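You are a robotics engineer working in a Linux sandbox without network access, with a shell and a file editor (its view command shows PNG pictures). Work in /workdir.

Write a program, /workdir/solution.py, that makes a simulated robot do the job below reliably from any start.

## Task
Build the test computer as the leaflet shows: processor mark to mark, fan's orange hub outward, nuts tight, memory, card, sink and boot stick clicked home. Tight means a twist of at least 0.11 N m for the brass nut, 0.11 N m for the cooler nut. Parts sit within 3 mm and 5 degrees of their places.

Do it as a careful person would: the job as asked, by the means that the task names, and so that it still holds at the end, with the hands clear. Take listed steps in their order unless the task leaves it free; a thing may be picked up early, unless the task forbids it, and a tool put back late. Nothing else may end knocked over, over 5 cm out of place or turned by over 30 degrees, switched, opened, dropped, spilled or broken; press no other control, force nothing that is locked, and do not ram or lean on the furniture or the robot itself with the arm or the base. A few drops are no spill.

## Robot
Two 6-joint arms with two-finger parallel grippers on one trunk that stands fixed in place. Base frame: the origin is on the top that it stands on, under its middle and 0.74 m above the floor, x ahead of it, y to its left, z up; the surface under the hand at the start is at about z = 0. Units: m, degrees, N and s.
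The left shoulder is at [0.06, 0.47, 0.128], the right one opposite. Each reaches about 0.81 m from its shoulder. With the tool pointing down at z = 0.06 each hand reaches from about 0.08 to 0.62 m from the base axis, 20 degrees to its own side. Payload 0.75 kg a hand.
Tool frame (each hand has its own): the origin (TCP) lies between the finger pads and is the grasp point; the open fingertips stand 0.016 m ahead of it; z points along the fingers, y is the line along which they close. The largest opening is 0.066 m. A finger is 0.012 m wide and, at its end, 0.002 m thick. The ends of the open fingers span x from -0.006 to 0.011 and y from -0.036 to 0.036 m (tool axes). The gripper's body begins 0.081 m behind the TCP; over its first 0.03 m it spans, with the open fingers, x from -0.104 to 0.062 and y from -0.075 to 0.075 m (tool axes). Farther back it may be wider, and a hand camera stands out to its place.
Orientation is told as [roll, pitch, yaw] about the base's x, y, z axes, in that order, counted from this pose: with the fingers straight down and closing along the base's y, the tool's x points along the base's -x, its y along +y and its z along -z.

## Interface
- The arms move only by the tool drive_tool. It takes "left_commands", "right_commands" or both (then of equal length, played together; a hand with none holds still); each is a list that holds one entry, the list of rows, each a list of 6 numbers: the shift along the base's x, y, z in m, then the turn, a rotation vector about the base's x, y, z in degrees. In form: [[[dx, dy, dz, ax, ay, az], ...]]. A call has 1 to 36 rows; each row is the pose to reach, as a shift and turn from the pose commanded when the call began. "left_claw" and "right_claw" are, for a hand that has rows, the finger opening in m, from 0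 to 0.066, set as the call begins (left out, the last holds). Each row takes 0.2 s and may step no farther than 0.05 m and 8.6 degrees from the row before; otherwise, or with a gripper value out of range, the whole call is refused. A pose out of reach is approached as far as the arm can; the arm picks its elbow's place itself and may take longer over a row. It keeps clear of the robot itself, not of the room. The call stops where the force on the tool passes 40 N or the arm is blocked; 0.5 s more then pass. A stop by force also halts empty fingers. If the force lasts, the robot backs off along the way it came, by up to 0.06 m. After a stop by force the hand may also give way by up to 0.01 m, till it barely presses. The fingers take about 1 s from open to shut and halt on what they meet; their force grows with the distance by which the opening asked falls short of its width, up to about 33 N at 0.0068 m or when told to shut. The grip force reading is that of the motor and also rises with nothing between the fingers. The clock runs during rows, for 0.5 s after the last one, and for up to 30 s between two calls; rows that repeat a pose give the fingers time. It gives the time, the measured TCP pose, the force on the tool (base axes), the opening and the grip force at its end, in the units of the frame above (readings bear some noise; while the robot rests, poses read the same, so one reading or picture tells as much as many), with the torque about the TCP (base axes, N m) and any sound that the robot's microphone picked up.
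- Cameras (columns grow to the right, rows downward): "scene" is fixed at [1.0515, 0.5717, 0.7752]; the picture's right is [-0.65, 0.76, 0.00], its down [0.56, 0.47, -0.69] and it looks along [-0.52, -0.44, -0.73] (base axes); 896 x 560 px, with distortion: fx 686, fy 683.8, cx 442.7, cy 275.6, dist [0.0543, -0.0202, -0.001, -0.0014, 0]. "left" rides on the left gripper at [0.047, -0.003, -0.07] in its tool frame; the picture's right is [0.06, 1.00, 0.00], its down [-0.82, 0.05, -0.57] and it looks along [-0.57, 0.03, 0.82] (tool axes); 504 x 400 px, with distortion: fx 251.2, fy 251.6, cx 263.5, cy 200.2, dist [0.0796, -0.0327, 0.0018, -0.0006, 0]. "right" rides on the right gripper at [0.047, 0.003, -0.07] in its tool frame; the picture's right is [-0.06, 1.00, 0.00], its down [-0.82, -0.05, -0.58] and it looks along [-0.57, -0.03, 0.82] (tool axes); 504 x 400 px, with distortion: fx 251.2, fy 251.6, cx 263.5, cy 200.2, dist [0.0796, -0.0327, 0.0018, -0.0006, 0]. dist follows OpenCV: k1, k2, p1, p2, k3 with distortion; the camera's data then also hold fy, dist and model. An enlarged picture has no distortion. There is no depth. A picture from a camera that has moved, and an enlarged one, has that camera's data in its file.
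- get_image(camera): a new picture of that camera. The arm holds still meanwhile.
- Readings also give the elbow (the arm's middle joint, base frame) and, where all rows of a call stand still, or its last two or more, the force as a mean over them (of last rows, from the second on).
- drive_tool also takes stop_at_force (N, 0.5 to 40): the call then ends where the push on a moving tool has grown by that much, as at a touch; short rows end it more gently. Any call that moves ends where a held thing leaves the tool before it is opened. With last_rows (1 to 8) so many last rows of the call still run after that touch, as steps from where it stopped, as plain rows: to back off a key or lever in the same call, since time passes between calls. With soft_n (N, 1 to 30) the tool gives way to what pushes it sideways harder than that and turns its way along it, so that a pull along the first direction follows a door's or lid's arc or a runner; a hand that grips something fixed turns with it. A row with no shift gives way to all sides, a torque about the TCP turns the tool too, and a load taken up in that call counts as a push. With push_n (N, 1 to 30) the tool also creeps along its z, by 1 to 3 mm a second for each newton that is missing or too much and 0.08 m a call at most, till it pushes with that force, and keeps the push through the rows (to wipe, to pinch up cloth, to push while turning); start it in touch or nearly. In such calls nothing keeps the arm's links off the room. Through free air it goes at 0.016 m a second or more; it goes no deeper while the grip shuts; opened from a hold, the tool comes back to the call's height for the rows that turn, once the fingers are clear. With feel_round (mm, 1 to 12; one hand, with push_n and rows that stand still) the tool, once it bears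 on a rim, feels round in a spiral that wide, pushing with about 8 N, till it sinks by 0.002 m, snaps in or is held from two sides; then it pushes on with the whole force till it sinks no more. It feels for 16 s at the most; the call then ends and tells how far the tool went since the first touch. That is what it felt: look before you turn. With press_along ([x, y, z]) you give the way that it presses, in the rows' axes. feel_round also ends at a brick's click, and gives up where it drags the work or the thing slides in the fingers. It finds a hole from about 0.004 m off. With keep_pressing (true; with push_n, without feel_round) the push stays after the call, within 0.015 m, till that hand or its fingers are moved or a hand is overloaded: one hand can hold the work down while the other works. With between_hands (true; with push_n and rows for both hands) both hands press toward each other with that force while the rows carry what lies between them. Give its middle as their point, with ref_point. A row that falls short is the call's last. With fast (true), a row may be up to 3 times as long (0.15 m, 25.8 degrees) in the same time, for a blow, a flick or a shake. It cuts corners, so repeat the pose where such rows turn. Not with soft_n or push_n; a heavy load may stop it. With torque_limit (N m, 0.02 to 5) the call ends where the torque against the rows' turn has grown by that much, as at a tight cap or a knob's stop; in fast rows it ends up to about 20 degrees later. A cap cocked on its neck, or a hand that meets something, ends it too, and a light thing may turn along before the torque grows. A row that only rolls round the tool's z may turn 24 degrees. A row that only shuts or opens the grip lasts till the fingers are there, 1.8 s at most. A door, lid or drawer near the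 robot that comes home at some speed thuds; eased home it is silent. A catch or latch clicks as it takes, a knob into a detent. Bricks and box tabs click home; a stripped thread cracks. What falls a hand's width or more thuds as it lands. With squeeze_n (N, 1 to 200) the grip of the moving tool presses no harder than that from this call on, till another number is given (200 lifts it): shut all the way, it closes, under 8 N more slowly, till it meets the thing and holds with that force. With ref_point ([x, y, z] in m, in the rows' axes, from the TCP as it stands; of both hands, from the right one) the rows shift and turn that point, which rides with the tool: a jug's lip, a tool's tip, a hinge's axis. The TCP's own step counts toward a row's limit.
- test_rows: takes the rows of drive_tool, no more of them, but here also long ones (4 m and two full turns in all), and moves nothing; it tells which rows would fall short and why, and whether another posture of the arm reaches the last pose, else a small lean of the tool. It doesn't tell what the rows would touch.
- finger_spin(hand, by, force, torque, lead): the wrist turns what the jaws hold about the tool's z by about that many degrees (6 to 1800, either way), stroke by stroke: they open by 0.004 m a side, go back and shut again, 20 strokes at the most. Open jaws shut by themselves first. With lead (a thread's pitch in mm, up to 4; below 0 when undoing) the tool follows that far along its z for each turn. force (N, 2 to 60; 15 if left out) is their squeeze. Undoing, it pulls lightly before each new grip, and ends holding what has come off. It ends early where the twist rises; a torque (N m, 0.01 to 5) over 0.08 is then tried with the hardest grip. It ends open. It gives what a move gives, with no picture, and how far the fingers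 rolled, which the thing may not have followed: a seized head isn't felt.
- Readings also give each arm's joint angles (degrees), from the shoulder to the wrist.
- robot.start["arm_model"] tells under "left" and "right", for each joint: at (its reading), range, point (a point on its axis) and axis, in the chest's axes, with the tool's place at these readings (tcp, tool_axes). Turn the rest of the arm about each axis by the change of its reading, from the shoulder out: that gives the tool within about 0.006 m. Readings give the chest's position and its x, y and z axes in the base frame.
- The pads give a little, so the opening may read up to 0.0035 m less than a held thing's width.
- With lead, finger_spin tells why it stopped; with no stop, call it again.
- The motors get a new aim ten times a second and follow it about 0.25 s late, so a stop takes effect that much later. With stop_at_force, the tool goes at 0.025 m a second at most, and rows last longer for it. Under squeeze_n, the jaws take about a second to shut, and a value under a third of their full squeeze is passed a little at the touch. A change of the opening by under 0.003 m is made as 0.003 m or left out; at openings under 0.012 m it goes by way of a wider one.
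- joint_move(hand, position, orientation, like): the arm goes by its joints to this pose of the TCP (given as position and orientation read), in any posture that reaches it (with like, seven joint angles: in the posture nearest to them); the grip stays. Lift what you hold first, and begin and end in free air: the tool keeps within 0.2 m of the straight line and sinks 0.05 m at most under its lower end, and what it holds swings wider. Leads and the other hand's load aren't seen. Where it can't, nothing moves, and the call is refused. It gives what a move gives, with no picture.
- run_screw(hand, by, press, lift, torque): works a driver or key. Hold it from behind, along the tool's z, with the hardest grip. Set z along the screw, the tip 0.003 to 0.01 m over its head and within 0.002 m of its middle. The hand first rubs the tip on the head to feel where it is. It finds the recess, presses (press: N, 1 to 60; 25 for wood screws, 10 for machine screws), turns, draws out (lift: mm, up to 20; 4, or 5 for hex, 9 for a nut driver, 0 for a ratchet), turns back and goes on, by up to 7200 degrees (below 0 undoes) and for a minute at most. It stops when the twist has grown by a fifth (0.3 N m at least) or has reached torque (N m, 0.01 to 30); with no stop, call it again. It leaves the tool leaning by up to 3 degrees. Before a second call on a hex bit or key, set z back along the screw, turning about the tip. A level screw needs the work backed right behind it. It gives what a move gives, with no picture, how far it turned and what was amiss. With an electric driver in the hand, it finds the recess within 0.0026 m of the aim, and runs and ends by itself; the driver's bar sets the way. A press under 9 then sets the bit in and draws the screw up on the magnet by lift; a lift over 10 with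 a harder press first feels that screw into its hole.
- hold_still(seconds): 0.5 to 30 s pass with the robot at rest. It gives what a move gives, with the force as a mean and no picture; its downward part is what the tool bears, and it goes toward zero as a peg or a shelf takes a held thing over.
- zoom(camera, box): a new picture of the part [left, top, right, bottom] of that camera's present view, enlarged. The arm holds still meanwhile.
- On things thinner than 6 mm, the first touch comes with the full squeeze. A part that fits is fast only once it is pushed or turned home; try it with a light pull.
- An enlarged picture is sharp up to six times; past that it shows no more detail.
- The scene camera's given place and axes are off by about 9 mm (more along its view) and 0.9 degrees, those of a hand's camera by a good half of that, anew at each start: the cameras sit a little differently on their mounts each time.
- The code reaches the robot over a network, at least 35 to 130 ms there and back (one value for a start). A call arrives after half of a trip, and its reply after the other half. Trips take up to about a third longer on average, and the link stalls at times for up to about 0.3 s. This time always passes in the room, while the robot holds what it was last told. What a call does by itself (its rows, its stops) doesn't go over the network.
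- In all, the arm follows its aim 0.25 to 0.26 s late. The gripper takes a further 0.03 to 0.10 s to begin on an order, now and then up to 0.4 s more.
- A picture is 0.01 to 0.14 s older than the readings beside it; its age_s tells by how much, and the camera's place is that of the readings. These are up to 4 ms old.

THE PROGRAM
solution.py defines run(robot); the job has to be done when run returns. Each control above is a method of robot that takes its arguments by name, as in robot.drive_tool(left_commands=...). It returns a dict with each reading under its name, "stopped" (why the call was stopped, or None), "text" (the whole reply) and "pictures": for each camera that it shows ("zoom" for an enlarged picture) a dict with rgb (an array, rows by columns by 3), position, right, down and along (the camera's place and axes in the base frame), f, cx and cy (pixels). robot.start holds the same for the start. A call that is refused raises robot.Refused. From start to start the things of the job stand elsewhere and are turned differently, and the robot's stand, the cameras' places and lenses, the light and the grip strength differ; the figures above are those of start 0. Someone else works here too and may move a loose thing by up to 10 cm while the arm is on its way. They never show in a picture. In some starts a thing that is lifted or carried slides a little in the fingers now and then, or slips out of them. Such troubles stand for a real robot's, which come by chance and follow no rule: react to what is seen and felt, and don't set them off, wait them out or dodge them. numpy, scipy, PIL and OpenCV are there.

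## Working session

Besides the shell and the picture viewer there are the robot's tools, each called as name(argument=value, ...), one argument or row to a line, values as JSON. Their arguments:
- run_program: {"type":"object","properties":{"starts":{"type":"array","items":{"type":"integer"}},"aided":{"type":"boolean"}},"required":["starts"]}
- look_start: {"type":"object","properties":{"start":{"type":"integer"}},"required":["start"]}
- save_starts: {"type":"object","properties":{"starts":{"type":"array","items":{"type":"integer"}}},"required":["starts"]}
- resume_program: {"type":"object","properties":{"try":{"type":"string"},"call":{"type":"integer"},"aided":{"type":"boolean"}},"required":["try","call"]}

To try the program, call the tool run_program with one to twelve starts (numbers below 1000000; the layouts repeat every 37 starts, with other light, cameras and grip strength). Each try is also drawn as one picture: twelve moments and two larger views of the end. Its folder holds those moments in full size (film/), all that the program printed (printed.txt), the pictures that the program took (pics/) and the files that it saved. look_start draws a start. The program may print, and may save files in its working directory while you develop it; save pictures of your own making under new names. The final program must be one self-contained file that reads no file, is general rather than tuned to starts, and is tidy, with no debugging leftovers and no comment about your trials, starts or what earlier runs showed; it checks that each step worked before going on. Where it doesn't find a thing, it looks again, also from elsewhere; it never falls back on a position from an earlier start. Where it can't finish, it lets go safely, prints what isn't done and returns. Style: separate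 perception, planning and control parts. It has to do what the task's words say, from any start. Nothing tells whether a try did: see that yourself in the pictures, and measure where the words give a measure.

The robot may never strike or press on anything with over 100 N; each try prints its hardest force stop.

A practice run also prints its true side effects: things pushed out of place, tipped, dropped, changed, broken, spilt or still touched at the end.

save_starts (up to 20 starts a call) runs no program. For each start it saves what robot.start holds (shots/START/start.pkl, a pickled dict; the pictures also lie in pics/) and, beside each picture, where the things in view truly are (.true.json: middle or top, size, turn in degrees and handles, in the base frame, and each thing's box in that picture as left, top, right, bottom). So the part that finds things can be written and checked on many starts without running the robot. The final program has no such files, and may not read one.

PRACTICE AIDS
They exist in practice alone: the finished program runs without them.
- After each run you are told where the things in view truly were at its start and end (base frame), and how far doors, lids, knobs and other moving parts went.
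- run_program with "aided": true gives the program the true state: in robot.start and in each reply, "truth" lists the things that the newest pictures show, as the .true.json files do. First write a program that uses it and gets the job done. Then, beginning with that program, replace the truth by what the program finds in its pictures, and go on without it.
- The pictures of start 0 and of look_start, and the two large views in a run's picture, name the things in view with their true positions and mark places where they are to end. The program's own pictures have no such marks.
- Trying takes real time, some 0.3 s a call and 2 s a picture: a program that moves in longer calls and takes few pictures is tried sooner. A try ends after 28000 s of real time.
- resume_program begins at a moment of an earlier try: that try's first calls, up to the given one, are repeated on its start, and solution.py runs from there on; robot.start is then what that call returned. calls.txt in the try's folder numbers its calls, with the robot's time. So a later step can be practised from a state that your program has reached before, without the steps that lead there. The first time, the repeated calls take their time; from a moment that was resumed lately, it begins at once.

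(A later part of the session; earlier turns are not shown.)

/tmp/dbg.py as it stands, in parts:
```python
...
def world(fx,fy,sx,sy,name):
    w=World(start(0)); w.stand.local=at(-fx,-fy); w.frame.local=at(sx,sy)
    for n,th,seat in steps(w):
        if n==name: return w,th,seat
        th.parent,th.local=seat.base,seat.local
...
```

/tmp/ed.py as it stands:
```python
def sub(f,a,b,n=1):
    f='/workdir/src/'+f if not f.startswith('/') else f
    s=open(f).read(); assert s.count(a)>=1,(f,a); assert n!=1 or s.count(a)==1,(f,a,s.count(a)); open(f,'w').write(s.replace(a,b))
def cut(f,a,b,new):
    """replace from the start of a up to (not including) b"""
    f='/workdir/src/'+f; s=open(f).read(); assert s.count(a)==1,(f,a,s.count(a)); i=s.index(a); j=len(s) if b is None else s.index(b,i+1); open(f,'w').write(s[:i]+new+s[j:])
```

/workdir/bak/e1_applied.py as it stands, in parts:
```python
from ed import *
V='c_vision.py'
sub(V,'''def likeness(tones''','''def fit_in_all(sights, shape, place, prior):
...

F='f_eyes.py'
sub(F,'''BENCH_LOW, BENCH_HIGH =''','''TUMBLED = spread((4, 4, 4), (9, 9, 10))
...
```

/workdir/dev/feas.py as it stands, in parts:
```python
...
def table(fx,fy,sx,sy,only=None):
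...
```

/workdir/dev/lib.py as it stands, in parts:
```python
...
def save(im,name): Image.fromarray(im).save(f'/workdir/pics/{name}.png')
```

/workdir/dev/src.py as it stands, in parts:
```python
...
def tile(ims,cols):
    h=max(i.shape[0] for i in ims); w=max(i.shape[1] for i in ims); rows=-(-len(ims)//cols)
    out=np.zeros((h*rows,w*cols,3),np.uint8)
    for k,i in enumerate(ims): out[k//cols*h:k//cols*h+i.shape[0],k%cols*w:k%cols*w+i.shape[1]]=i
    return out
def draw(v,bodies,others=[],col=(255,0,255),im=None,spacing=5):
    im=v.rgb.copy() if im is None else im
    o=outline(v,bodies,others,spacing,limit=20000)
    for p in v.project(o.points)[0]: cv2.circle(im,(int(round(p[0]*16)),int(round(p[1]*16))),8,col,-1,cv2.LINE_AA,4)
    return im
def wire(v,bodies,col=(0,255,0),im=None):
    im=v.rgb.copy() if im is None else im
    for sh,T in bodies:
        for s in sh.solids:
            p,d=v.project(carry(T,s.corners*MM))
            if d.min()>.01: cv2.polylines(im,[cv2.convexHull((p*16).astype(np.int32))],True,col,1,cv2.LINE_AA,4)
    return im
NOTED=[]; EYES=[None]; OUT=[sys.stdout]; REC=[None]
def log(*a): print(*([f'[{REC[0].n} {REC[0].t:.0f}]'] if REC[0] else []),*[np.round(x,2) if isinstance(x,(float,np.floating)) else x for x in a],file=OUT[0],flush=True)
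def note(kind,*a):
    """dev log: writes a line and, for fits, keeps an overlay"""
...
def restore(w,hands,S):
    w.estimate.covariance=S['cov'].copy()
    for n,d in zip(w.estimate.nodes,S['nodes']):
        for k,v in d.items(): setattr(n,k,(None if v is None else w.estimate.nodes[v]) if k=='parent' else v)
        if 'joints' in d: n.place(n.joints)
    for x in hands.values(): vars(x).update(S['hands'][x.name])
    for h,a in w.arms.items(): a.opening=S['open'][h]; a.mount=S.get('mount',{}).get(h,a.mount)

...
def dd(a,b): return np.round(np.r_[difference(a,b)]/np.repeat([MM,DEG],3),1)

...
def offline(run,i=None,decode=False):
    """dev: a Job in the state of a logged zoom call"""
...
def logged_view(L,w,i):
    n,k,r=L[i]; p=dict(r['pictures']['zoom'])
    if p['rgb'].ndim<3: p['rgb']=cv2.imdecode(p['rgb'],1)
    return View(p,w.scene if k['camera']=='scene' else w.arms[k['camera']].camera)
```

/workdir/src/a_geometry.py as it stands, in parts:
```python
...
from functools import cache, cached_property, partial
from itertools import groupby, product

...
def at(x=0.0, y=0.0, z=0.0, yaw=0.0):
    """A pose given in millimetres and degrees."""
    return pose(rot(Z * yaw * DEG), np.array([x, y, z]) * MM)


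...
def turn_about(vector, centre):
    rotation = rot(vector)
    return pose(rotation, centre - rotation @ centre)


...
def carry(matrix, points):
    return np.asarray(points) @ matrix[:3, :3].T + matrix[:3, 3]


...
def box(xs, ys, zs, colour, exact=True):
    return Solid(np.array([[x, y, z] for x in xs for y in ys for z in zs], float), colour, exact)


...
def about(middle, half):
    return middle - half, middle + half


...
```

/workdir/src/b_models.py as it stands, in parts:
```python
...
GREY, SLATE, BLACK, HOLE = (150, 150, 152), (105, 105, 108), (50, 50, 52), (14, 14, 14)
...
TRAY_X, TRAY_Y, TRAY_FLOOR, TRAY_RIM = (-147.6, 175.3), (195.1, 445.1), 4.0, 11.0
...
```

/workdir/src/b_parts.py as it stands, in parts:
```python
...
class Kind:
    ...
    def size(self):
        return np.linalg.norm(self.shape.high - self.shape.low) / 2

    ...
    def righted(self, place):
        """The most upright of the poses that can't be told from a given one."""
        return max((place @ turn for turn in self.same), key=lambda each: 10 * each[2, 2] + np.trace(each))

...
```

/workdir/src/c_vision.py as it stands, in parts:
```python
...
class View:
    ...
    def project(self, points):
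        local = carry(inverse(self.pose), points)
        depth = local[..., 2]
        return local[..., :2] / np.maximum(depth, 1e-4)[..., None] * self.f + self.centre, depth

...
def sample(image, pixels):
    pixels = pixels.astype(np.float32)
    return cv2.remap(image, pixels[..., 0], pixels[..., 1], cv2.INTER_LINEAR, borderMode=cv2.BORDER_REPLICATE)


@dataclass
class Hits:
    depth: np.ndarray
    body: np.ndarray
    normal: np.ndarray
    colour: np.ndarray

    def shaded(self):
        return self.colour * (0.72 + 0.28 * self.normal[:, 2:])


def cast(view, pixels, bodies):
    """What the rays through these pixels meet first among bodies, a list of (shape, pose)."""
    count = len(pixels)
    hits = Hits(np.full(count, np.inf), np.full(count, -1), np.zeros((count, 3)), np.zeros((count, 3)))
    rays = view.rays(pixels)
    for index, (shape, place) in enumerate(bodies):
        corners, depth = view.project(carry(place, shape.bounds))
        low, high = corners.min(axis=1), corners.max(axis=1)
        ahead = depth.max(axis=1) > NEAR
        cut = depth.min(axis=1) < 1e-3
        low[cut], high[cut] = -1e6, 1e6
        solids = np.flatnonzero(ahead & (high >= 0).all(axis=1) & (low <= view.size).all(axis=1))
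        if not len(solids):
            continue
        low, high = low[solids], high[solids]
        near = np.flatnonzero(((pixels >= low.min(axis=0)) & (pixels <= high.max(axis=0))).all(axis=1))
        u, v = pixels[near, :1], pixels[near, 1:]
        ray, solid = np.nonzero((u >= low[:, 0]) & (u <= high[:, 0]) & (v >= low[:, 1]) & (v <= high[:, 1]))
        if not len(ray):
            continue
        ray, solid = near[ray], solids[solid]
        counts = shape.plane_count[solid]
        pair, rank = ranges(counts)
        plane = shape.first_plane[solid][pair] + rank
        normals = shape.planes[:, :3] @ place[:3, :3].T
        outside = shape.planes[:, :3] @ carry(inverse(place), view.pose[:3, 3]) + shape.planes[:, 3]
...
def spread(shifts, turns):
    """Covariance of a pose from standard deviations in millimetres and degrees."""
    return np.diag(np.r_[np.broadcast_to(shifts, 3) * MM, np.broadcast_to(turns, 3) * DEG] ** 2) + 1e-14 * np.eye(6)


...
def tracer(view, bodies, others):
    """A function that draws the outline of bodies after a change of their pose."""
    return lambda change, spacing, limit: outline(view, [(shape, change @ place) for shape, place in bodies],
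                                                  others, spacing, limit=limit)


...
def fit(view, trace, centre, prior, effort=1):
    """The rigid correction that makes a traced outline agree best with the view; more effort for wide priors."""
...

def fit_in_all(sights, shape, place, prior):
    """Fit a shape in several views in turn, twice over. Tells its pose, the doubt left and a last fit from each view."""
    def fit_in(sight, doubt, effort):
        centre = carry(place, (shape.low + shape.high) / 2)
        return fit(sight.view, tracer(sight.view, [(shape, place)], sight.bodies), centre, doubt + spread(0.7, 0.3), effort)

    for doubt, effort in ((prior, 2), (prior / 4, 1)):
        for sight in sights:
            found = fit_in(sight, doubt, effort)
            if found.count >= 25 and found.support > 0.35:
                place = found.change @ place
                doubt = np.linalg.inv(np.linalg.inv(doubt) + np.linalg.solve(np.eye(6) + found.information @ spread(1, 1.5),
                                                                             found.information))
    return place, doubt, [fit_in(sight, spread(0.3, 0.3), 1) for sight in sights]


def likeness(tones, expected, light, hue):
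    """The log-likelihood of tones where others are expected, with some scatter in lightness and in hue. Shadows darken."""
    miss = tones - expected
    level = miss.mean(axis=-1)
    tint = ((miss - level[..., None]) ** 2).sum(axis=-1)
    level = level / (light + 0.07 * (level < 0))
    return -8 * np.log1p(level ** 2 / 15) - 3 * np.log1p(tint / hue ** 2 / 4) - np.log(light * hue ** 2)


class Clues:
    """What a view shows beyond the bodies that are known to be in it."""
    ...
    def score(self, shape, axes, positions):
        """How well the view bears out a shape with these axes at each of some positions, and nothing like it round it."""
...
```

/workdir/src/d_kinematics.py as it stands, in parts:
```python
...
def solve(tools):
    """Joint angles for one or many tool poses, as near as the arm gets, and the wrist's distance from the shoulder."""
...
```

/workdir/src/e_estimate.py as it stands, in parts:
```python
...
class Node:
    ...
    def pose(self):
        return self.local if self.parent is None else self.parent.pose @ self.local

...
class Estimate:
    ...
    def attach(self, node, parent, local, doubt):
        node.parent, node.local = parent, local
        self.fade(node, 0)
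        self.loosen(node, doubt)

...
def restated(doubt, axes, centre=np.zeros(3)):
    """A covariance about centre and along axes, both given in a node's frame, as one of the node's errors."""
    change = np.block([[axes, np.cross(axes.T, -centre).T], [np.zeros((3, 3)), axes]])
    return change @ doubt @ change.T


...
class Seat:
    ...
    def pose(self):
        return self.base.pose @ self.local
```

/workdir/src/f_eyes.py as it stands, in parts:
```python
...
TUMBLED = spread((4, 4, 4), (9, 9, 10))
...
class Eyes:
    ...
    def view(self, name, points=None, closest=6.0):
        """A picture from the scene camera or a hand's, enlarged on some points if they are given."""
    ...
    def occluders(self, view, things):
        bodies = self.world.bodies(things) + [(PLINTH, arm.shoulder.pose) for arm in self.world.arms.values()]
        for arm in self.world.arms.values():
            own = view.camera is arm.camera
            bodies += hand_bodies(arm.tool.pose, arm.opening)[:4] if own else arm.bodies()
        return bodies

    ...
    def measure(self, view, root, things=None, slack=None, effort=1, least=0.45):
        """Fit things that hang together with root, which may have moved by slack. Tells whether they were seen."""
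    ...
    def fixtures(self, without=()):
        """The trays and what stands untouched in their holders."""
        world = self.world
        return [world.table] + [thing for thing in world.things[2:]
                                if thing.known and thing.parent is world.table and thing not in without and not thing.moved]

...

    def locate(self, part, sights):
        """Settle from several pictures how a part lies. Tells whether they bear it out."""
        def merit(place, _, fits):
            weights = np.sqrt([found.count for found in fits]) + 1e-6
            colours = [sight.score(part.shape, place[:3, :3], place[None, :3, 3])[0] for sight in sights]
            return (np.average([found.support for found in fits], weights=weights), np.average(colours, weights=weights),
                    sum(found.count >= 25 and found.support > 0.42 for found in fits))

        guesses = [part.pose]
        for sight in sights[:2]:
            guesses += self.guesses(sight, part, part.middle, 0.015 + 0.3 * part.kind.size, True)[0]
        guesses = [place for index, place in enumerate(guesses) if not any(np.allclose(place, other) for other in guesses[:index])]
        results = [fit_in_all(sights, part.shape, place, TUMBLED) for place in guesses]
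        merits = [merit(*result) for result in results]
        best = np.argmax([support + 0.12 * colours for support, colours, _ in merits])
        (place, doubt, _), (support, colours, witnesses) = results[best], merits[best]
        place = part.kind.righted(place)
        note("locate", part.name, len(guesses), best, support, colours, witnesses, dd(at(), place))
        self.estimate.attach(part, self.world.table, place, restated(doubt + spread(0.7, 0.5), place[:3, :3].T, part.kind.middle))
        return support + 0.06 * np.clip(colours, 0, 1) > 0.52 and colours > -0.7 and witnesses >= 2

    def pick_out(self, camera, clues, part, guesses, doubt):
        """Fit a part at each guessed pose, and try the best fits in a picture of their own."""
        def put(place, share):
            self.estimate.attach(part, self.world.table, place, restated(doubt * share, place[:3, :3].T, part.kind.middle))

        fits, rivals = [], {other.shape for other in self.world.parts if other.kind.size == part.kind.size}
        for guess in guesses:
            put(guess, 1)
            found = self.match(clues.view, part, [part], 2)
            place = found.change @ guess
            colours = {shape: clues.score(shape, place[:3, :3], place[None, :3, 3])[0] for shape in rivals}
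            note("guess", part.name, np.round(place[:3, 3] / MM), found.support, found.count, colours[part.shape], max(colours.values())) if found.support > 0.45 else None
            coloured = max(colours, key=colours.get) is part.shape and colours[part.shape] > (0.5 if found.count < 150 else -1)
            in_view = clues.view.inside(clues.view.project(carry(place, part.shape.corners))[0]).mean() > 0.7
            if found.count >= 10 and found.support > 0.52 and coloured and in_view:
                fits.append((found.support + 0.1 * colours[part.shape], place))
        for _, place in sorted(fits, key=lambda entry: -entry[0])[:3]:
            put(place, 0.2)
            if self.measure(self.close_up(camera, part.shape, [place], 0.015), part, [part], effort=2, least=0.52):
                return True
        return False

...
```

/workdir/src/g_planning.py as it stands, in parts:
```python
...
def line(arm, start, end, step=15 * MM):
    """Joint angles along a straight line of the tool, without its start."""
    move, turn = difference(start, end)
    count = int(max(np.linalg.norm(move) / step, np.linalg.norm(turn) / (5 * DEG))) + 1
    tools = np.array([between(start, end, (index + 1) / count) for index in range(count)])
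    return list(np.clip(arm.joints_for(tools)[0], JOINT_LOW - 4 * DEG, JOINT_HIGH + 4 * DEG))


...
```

View /workdir/pics/t.png

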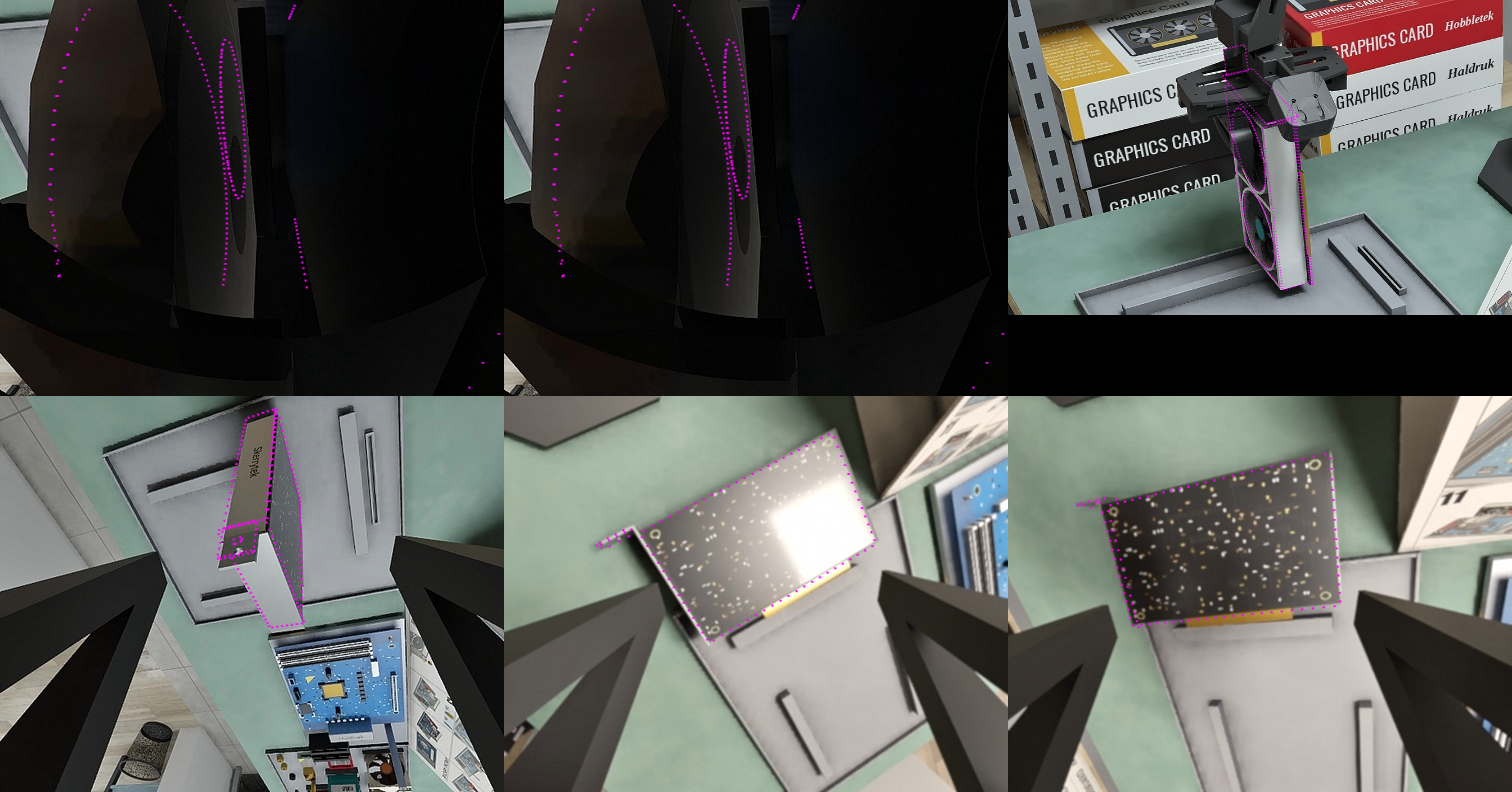

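```bash
cd /workdir; sed -n '/^def trays/,/^def leaflet/p' src/b_models.py; cat > /tmp/h5.py <<'E'
from src import *
ims=[]
L,J,w=offline('015_start51',252)
for i in (264,266):
    restore(w,J.skills.hands,L[i][2]['snap']); v=logged_view(L,w,i); ims.append(cv2.resize(wire(v,[w.table.body]),None,fx=1.5,fy=1.5))
save(tile(ims,2),'t')
E
./py /tmp/h5.py
```

```text
def trays():
    solids = [box((-420, 225), (-590, 590), (-20, 0), MAT, False)]
    for side in (1, -1):
        ys = sorted(side * np.array(TRAY_Y))
        solids += [box(TRAY_X, ys, (0, TRAY_FLOOR), GREY)] + walls(TRAY_X, ys, (TRAY_FLOOR, TRAY_RIM), 2.8, GREY)
    holders = [((-90, 235), (44, 16), 14, 3), ((-90, 375), (20.8, 20.8), 9.5, 2.5), ((90, 348), (4.6, 8.5), 14, 2),
               ((10, 300), (38.5, 8.3), 25, 2.8), ((10, 340), (38.5, 8.3), 25, 2.8), ((147, 412), (3.6, 12.1), 11.3, 1.8),
               ((45, 380), (70, 6.7), 18, 2.8), ((45, 418), (70, 6.7), 18, 2.8)]
    for centre, half, top, wall in holders:
        solids += pocket(centre, half, (TRAY_FLOOR, top), wall, 0.9, SLATE, SLATE)
    solids += [box(about(7 + x, 2.2), about(240, 28.2), (TRAY_FLOOR, 12), SLATE) for x in (-11.3, 11.3)]
    solids += [box(about(83, 11), about(235, 11), (TRAY_FLOOR, 12), SLATE, False),
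               box((-117, -109), about(-340, 48), (TRAY_FLOOR, 11), SLATE, False),
               box((-93, -85), about(-337, 70), (TRAY_FLOOR, 16), SLATE, False)]
    return Shape(solids)


def leaflet():
```

View /workdir/pics/t.png

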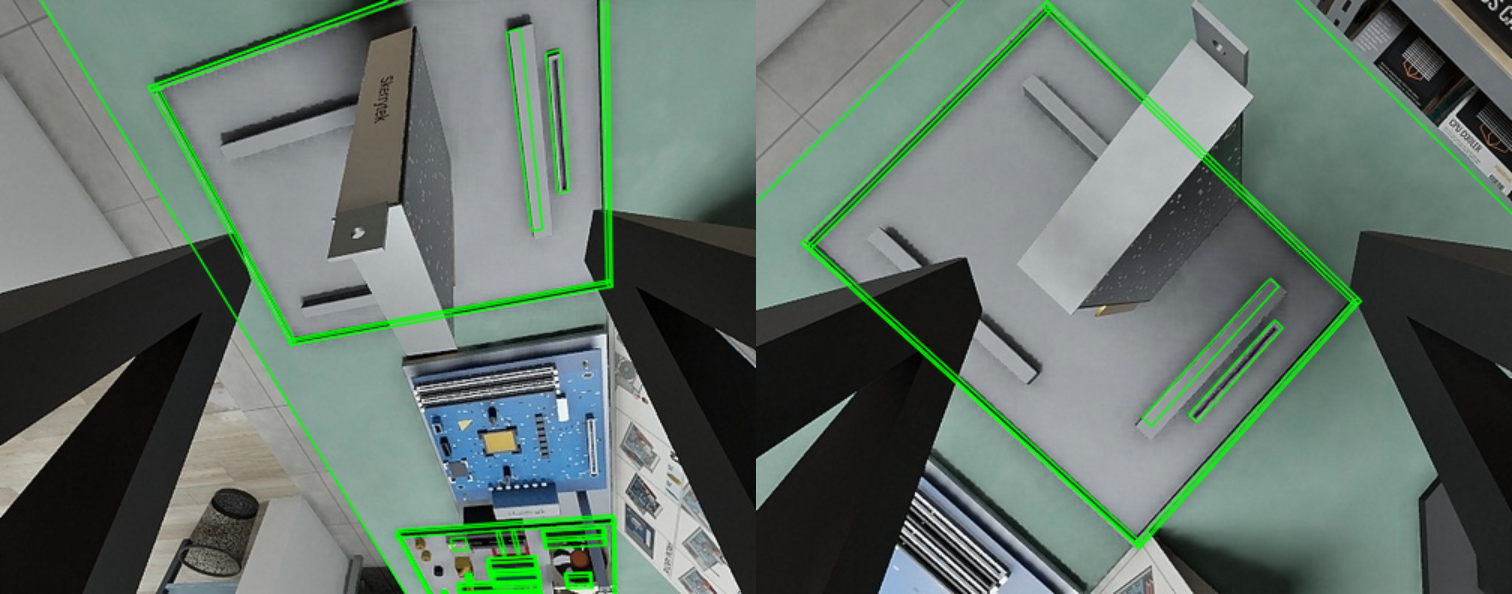

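```bash
cd /workdir; cat > /tmp/h6.py <<'E'
from src import *
ims=[]
for run,i in (('015_start51',264),('015_start51',266),('015_start38',199)):
    L,J,w=offline(run,i); v=logged_view(L,w,i); src_note=J.eyes.measure(v,w.table,[w.table],effort=2)
    xs,ys=np.arange(-150,180,.5),np.arange(-450,-190,.5); G=np.stack(np.meshgrid(xs,ys)+(np.full((len(ys),len(xs)),18.),),-1)*MM if isinstance(np.meshgrid(xs,ys),tuple) else None
    im=sample(v.rgb,v.project(G)[0]).copy()
    for x in range(-140,180,20): cv2.line(im,(2*(x+150),0),(2*(x+150),8),(255,255,0),1); cv2.putText(im,str(x),(2*(x+150)-12,20),0,.33,(255,255,0),1); 
    for y in range(-440,-190,20): cv2.putText(im,str(y),(10,2*(y+450)+4),0,.33,(255,255,0),1); cv2.line(im,(0,2*(y+450)),(8,2*(y+450)),(255,255,0),1)
    for x in range(-140,180,20):
        for y in range(-440,-190,20): cv2.circle(im,(2*(x+150),2*(y+450)),1,(255,0,0),-1)
    ims.append(im)
save(tile(ims,3),'t')
E
./py /tmp/h6.py
```

```text
   #0 right trays: ok s=0.76 n=396 z=2.3 [-0.2  1.5 -1. ] [0.1 0.1 0. ]
   #1 right trays: ok s=0.64 n=544 z=1.7 [ 0.6  0.3 -0.7] [ 0.1 -0.1 -0.1]
   #2 right trays: ok s=0.60 n=294 z=1.2 [0.2 0.4 0.5] [ 0.1  0.1 -0. ]
```

View /workdir/pics/t.png

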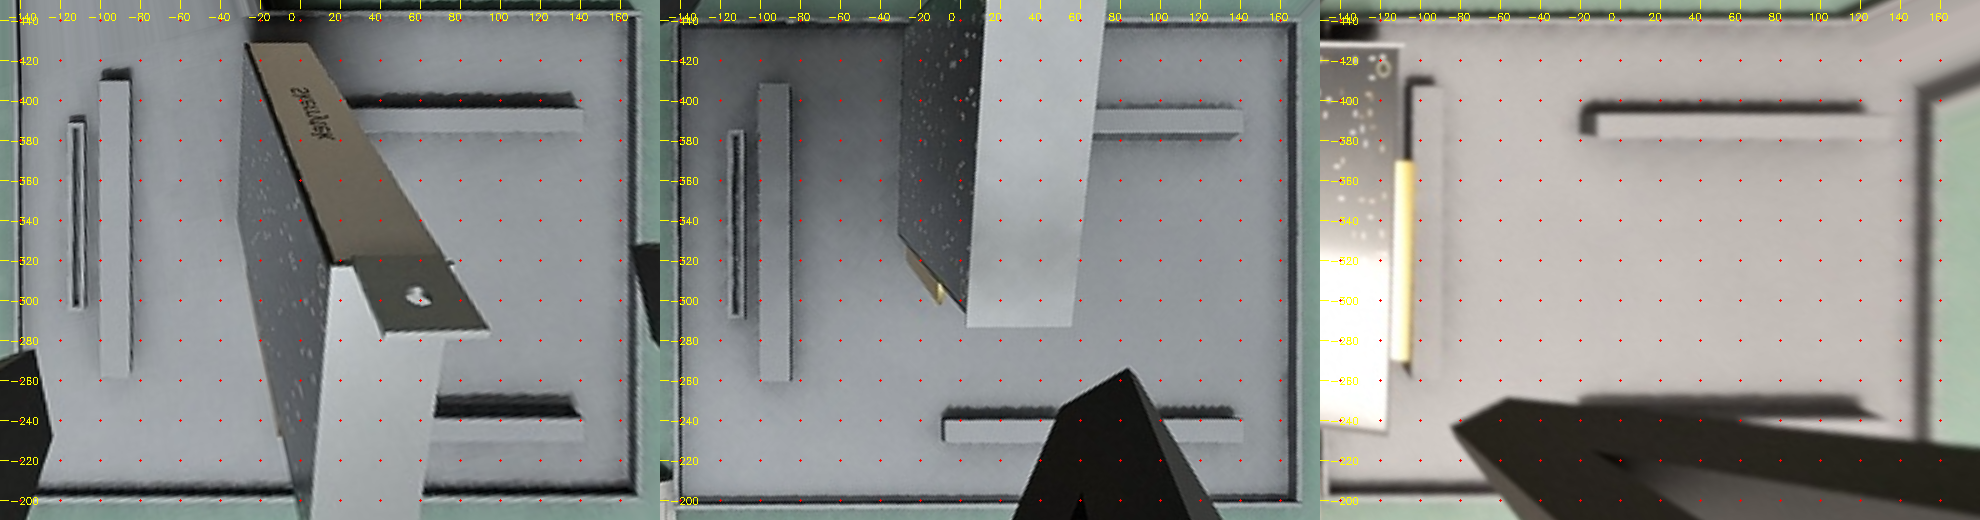

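```bash
cd /workdir; cat > /tmp/e10.py <<'E'
from ed import *
sub('b_models.py','''               box((-117, -109), about(-340, 48), (TRAY_FLOOR, 11), SLATE, False),
               box((-93, -85), about(-337, 70), (TRAY_FLOOR, 16), SLATE, False)]
''','''               box((-117, -109), about(-340, 48), (TRAY_FLOOR, 12), SLATE, False),
               box((-100, -84.5), about(-335, 75), (TRAY_FLOOR, 16), SLATE, False)]
    solids += [box((-8, 142), about(y, 6), (TRAY_FLOOR, 17.8), SLATE, False) for y in (-390, -235)]
''')
cut('f_eyes.py','    def locate(self','    def pick_out(','''    def locate(self, part, sights):
        """Settle from several pictures how a part lies. Tells whether they bear it out."""
        guesses = [part.pose]
        for sight in sights[:2]:
            guesses += self.guesses(sight, part, part.middle, 0.015 + 0.3 * part.kind.size, True)[0][:6]
        best = max((fit_in_all(sights, part.shape, place, TUMBLED) for place in guesses), key=attrgetter("merit"))
        flipped = [best.place @ turn_about(axis * np.pi, part.kind.middle) for axis in (X, Y, Z)]
        best = max([best] + [fit_in_all(sights, part.shape, place, TUMBLED) for place in flipped if part.kind.size > 0.04],
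                   key=lambda found: found.merit - 0.01 * (found is not best))
        place = part.kind.righted(best.place)
        note("locate", part.name, len(guesses), best.support, best.colours, best.witnesses, dd(at(), place))
        self.estimate.attach(part, self.world.table, place, restated(best.doubt + spread(0.7, 0.5), place[:3, :3].T, part.kind.middle))
        return best.support + 0.06 * np.clip(best.colours, 0, 1) > 0.52 and best.colours > -0.7 and best.witnesses >= 2

''')
cut('c_vision.py','def fit_in_all(','def likeness(','''@dataclass
class Sighting:
    """A pose, the doubt left, and how well the edges, the colours and how many of the views bear it out."""
    place: np.ndarray
    doubt: np.ndarray
    support: float
    colours: float
    witnesses: int

    @property
    def merit(self):
        return self.support + 0.12 * self.colours


def fit_in_all(sights, shape, place, prior):
    """Fit a shape in several views in turn, twice over."""
    def fit_in(sight, doubt, effort):
        centre = carry(place, (shape.low + shape.high) / 2)
        return fit(sight.view, tracer(sight.view, [(shape, place)], sight.bodies), centre, doubt + spread(0.7, 0.3), effort)

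    for doubt, effort in ((prior, 2), (prior / 4, 1)):
        for sight in sights:
            found = fit_in(sight, doubt, effort)
            if found.count >= 25 and found.support > 0.35:
                place = found.change @ place
                doubt = np.linalg.inv(np.linalg.inv(doubt) + np.linalg.solve(np.eye(6) + found.information @ spread(1, 1.5),
                                                                             found.information))
    fits = [fit_in(sight, spread(0.3, 0.3), 1) for sight in sights]
    note("all", dd(at(), place), [(round(found.support, 2), found.count) for found in fits]) if DEBUG else None
    weights = np.sqrt([found.count for found in fits]) + 1e-6
    colours = [sight.score(shape, place[:3, :3], place[None, :3, 3])[0] for sight in sights]
    return Sighting(place, doubt, np.average([found.support for found in fits], weights=weights),
                    np.average(colours, weights=weights), sum(found.count >= 25 and found.support > 0.42 for found in fits))


''')
sub('a_geometry.py','from itertools','from operator import attrgetter\nfrom itertools')
sub('/workdir/dev/src.py','NOTED=[];','DEBUG=False; NOTED=[];')
E
./py /tmp/e10.py; sed -n 1,30p src/a_geometry.py; sed -n '/\[151 233\]/,/\[165 305\] locate/p' runs/015_start38/log.txt | grep -v TEXT | cut -c1-130 | head -40
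```

```text
from contextlib import suppress
from copy import copy
from dataclasses import dataclass, field, replace
from functools import cache, cached_property, partial
from operator import attrgetter
from itertools import groupby, product

import cv2
import numpy as np
from scipy.spatial import ConvexHull
from scipy.spatial.transform import Rotation

# ======================================================================================
# Geometry
# ======================================================================================

MM = 0.001
DEG = np.pi / 180
X, Y, Z = np.eye(3)
DOWN = np.diag([-1.0, 1.0, -1.0])


def rot(vector):
    return cv2.Rodrigues(np.asarray(vector, float))[0]


def rotvec(matrix):
    return Rotation.from_matrix(matrix[:3, :3]).as_rotvec()


[151 233]    #95 right trays: NO s=0.44 n=189 z=1.1 [-0.5 -0.9 -0. ] [-0.1  0.   0.1]
[151 233]    #96 right frame: NO s=0.00 n=0 z=0.0 [0. 0. 0.] [0. 0. 0.]
[151 233] locate video card 3 1 0.22 -0.75 1 [ 222.8 -483.3  109.6  177.    -0.8    7.1]
[153 246]    #97 right trays: NO s=0.37 n=633 z=2.8 [-0.  -1.6  1.3] [ 0.1 -0.   0.1]
[155 255]    #98 right trays: ok s=0.68 n=280 z=1.6 [-1.2 -1.1  0.1] [-0.1  0.1  0.1]
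[157 260]    #99 right trays: NO s=0.33 n=385 z=0.3 [ 0.2 -0.   0. ] [-0.  0. -0.]
[159 269]    #100 scene trays: ok s=0.66 n=592 z=0.5 [ 0. -0.  0.] [-0.  0.  0.]
[159 269] guess video card [-226. -349.   28.] 0.5 381 1.47 1.47
[159 269] guess video card [-233. -350.   -7.] 0.45 511 0.81 0.81
[159 269] guess video card [-112. -327.   50.] 0.73 345 1.46 1.46
[159 269] guess video card [-184. -249.   30.] 0.45 250 1.27 1.27
[160 269]    #101 scene video card: ok s=0.78 n=361 z=1.4 [-1.3 -2.  -1.5] [-0.2  0.   0.2]
[161 269]    #102 scene trays: ok s=0.60 n=332 z=0.3 [ 0. -0.  0.] [-0.  0.  0.]
[161 269]    #103 scene frame: NO s=0.00 n=0 z=0.0 [0. 0. 0.] [0. 0. 0.]
[163 302]    #104 right trays: ok s=0.61 n=336 z=1.8 [ 0.3 -1.2  1.2] [-0.  0. -0.]
[163 302]    #105 right frame: NO s=0.39 n=110 z=0.4 [-0.3 -0.1 -0. ] [-0.   0.  -0.1]
[165 305]    #106 right trays: ok s=0.57 n=268 z=1.3 [ 0.9  0.5 -0.2] [ 0.1 -0.   0.1]
[165 305]    #107 right frame: NO s=0.00 n=0 z=0.0 [0. 0. 0.] [0. 0. 0.]
[165 305] locate video card 13 4 0.47 0.46 2 [-226.2 -350.9   28.2   -1.1   80.6    0.8]
```

```bash
cd /workdir; cat > /tmp/h7.py <<'E'
import src
from src import *
src.DEBUG=True
L,J,w=offline('015_start38',161); E=J.eyes; part=w.card
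P=part.pose.copy(); print(dd(at(),P)); sights=[]; ims=[]
for i in (161,163,165):
    restore(w,J.skills.hands,L[i][2]['snap']); v=logged_view(L,w,i)
    E.measure(v,w.table,E.fixtures([part]),effort=2); sights.insert(0,Clues(v,E.occluders(v,[part])))
part.local=P
t=time.time(); print(E.locate(part,sights),time.time()-t)
for s in sights: ims.append(cv2.resize(draw(s.view,[(part.shape,P)],im=draw(s.view,[part.body],col=(0,255,0),spacing=7),spacing=7),(660,520 if s.view.size[0]<600 else 412)))
save(tile(ims,3),'t')
E
./py /tmp/h7.py | sed -e 's/np.float64//g; s/  */ /g' | cut -c1-140
```

```text
[-112.9 -329. 48.8 136.8 1.1 -115.7]
 #0 scene trays: ok s=0.61 n=332 z=0.3 [ 0. -0. 0.] [-0. 0. 0.]
 #1 right trays: ok s=0.61 n=336 z=1.8 [ 0.2 -1.2 1.2] [-0. 0. -0.]
 #2 right trays: ok s=0.55 n=270 z=1.0 [-0.9 0.5 -0.4] [0. 0.1 0.1]
all [-114.4 -331.8 47.1 136.6 1.1 -115.8] [((0.62), 313), ((0.36), 341), ((0.78), 366)]
all [-233.1 -345.6 -6.9 -119.2 0. -134. ] [((0.15), 522), ((0.15), 623), ((0.38), 643)]
all [-205. -327.4 112. 178.5 23.5 0. ] [((0.14), 244), ((0.09), 392), ((0.14), 578)]
all [-226.2 -351.1 28.2 -0.8 80.6 0.8] [((0.65), 340), ((0.35), 269), ((0.49), 406)]
all [-104.6 -364.9 16.9 -0. -98. 0. ] [((0.16), 607), ((0.11), 569), ((0.28), 559)]
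all [-190.5 -345.1 117.2 -2.7 167.2 -7.3] [((0.36), 279), ((0.27), 241), ((0.15), 346)]
all [-116.9 -346.1 44. -136.1 -1.1 114.1] [((0.2), 274), ((0.25), 381), ((0.49), 373)]
all [-218.5 -346.4 117.3 -164.9 -2.6 -3.2] [((0.13), 310), ((0.31), 265), ((0.16), 585)]
all [-208.7 -347.4 -1.6 6. -5. 2.1] [((0.23), 542), ((0.37), 499), ((0.13), 640)]
all [-185.7 -415.8 110.4 22.5 170.6 1.6] [((0.17), 371), ((0.08), 241), ((0.13), 262)]
all [ -90.1 -324.8 -2.8 17. -28.3 3.1] [((0.39), 325), ((0.5), 310), ((0.15), 598)]
all [-225.9 -379.3 27.2 -1.2 80.1 0.6] [((0.47), 296), ((0.23), 315), ((0.33), 434)]
all [-224. -330.4 1.4 -117.4 -0.7 -135.5] [((0.18), 562), ((0.21), 606), ((0.41), 670)]
all [-108.9 -373.6 19.6 0.8 -99.4 1.1] [((0.26), 610), ((0.2), 567), ((0.23), 564)]
locate video card 11 0.59 0.34 2 [-114.4 -331.8 47.1 136.6 1.1 -115.8]
True 36.466954708099365
```

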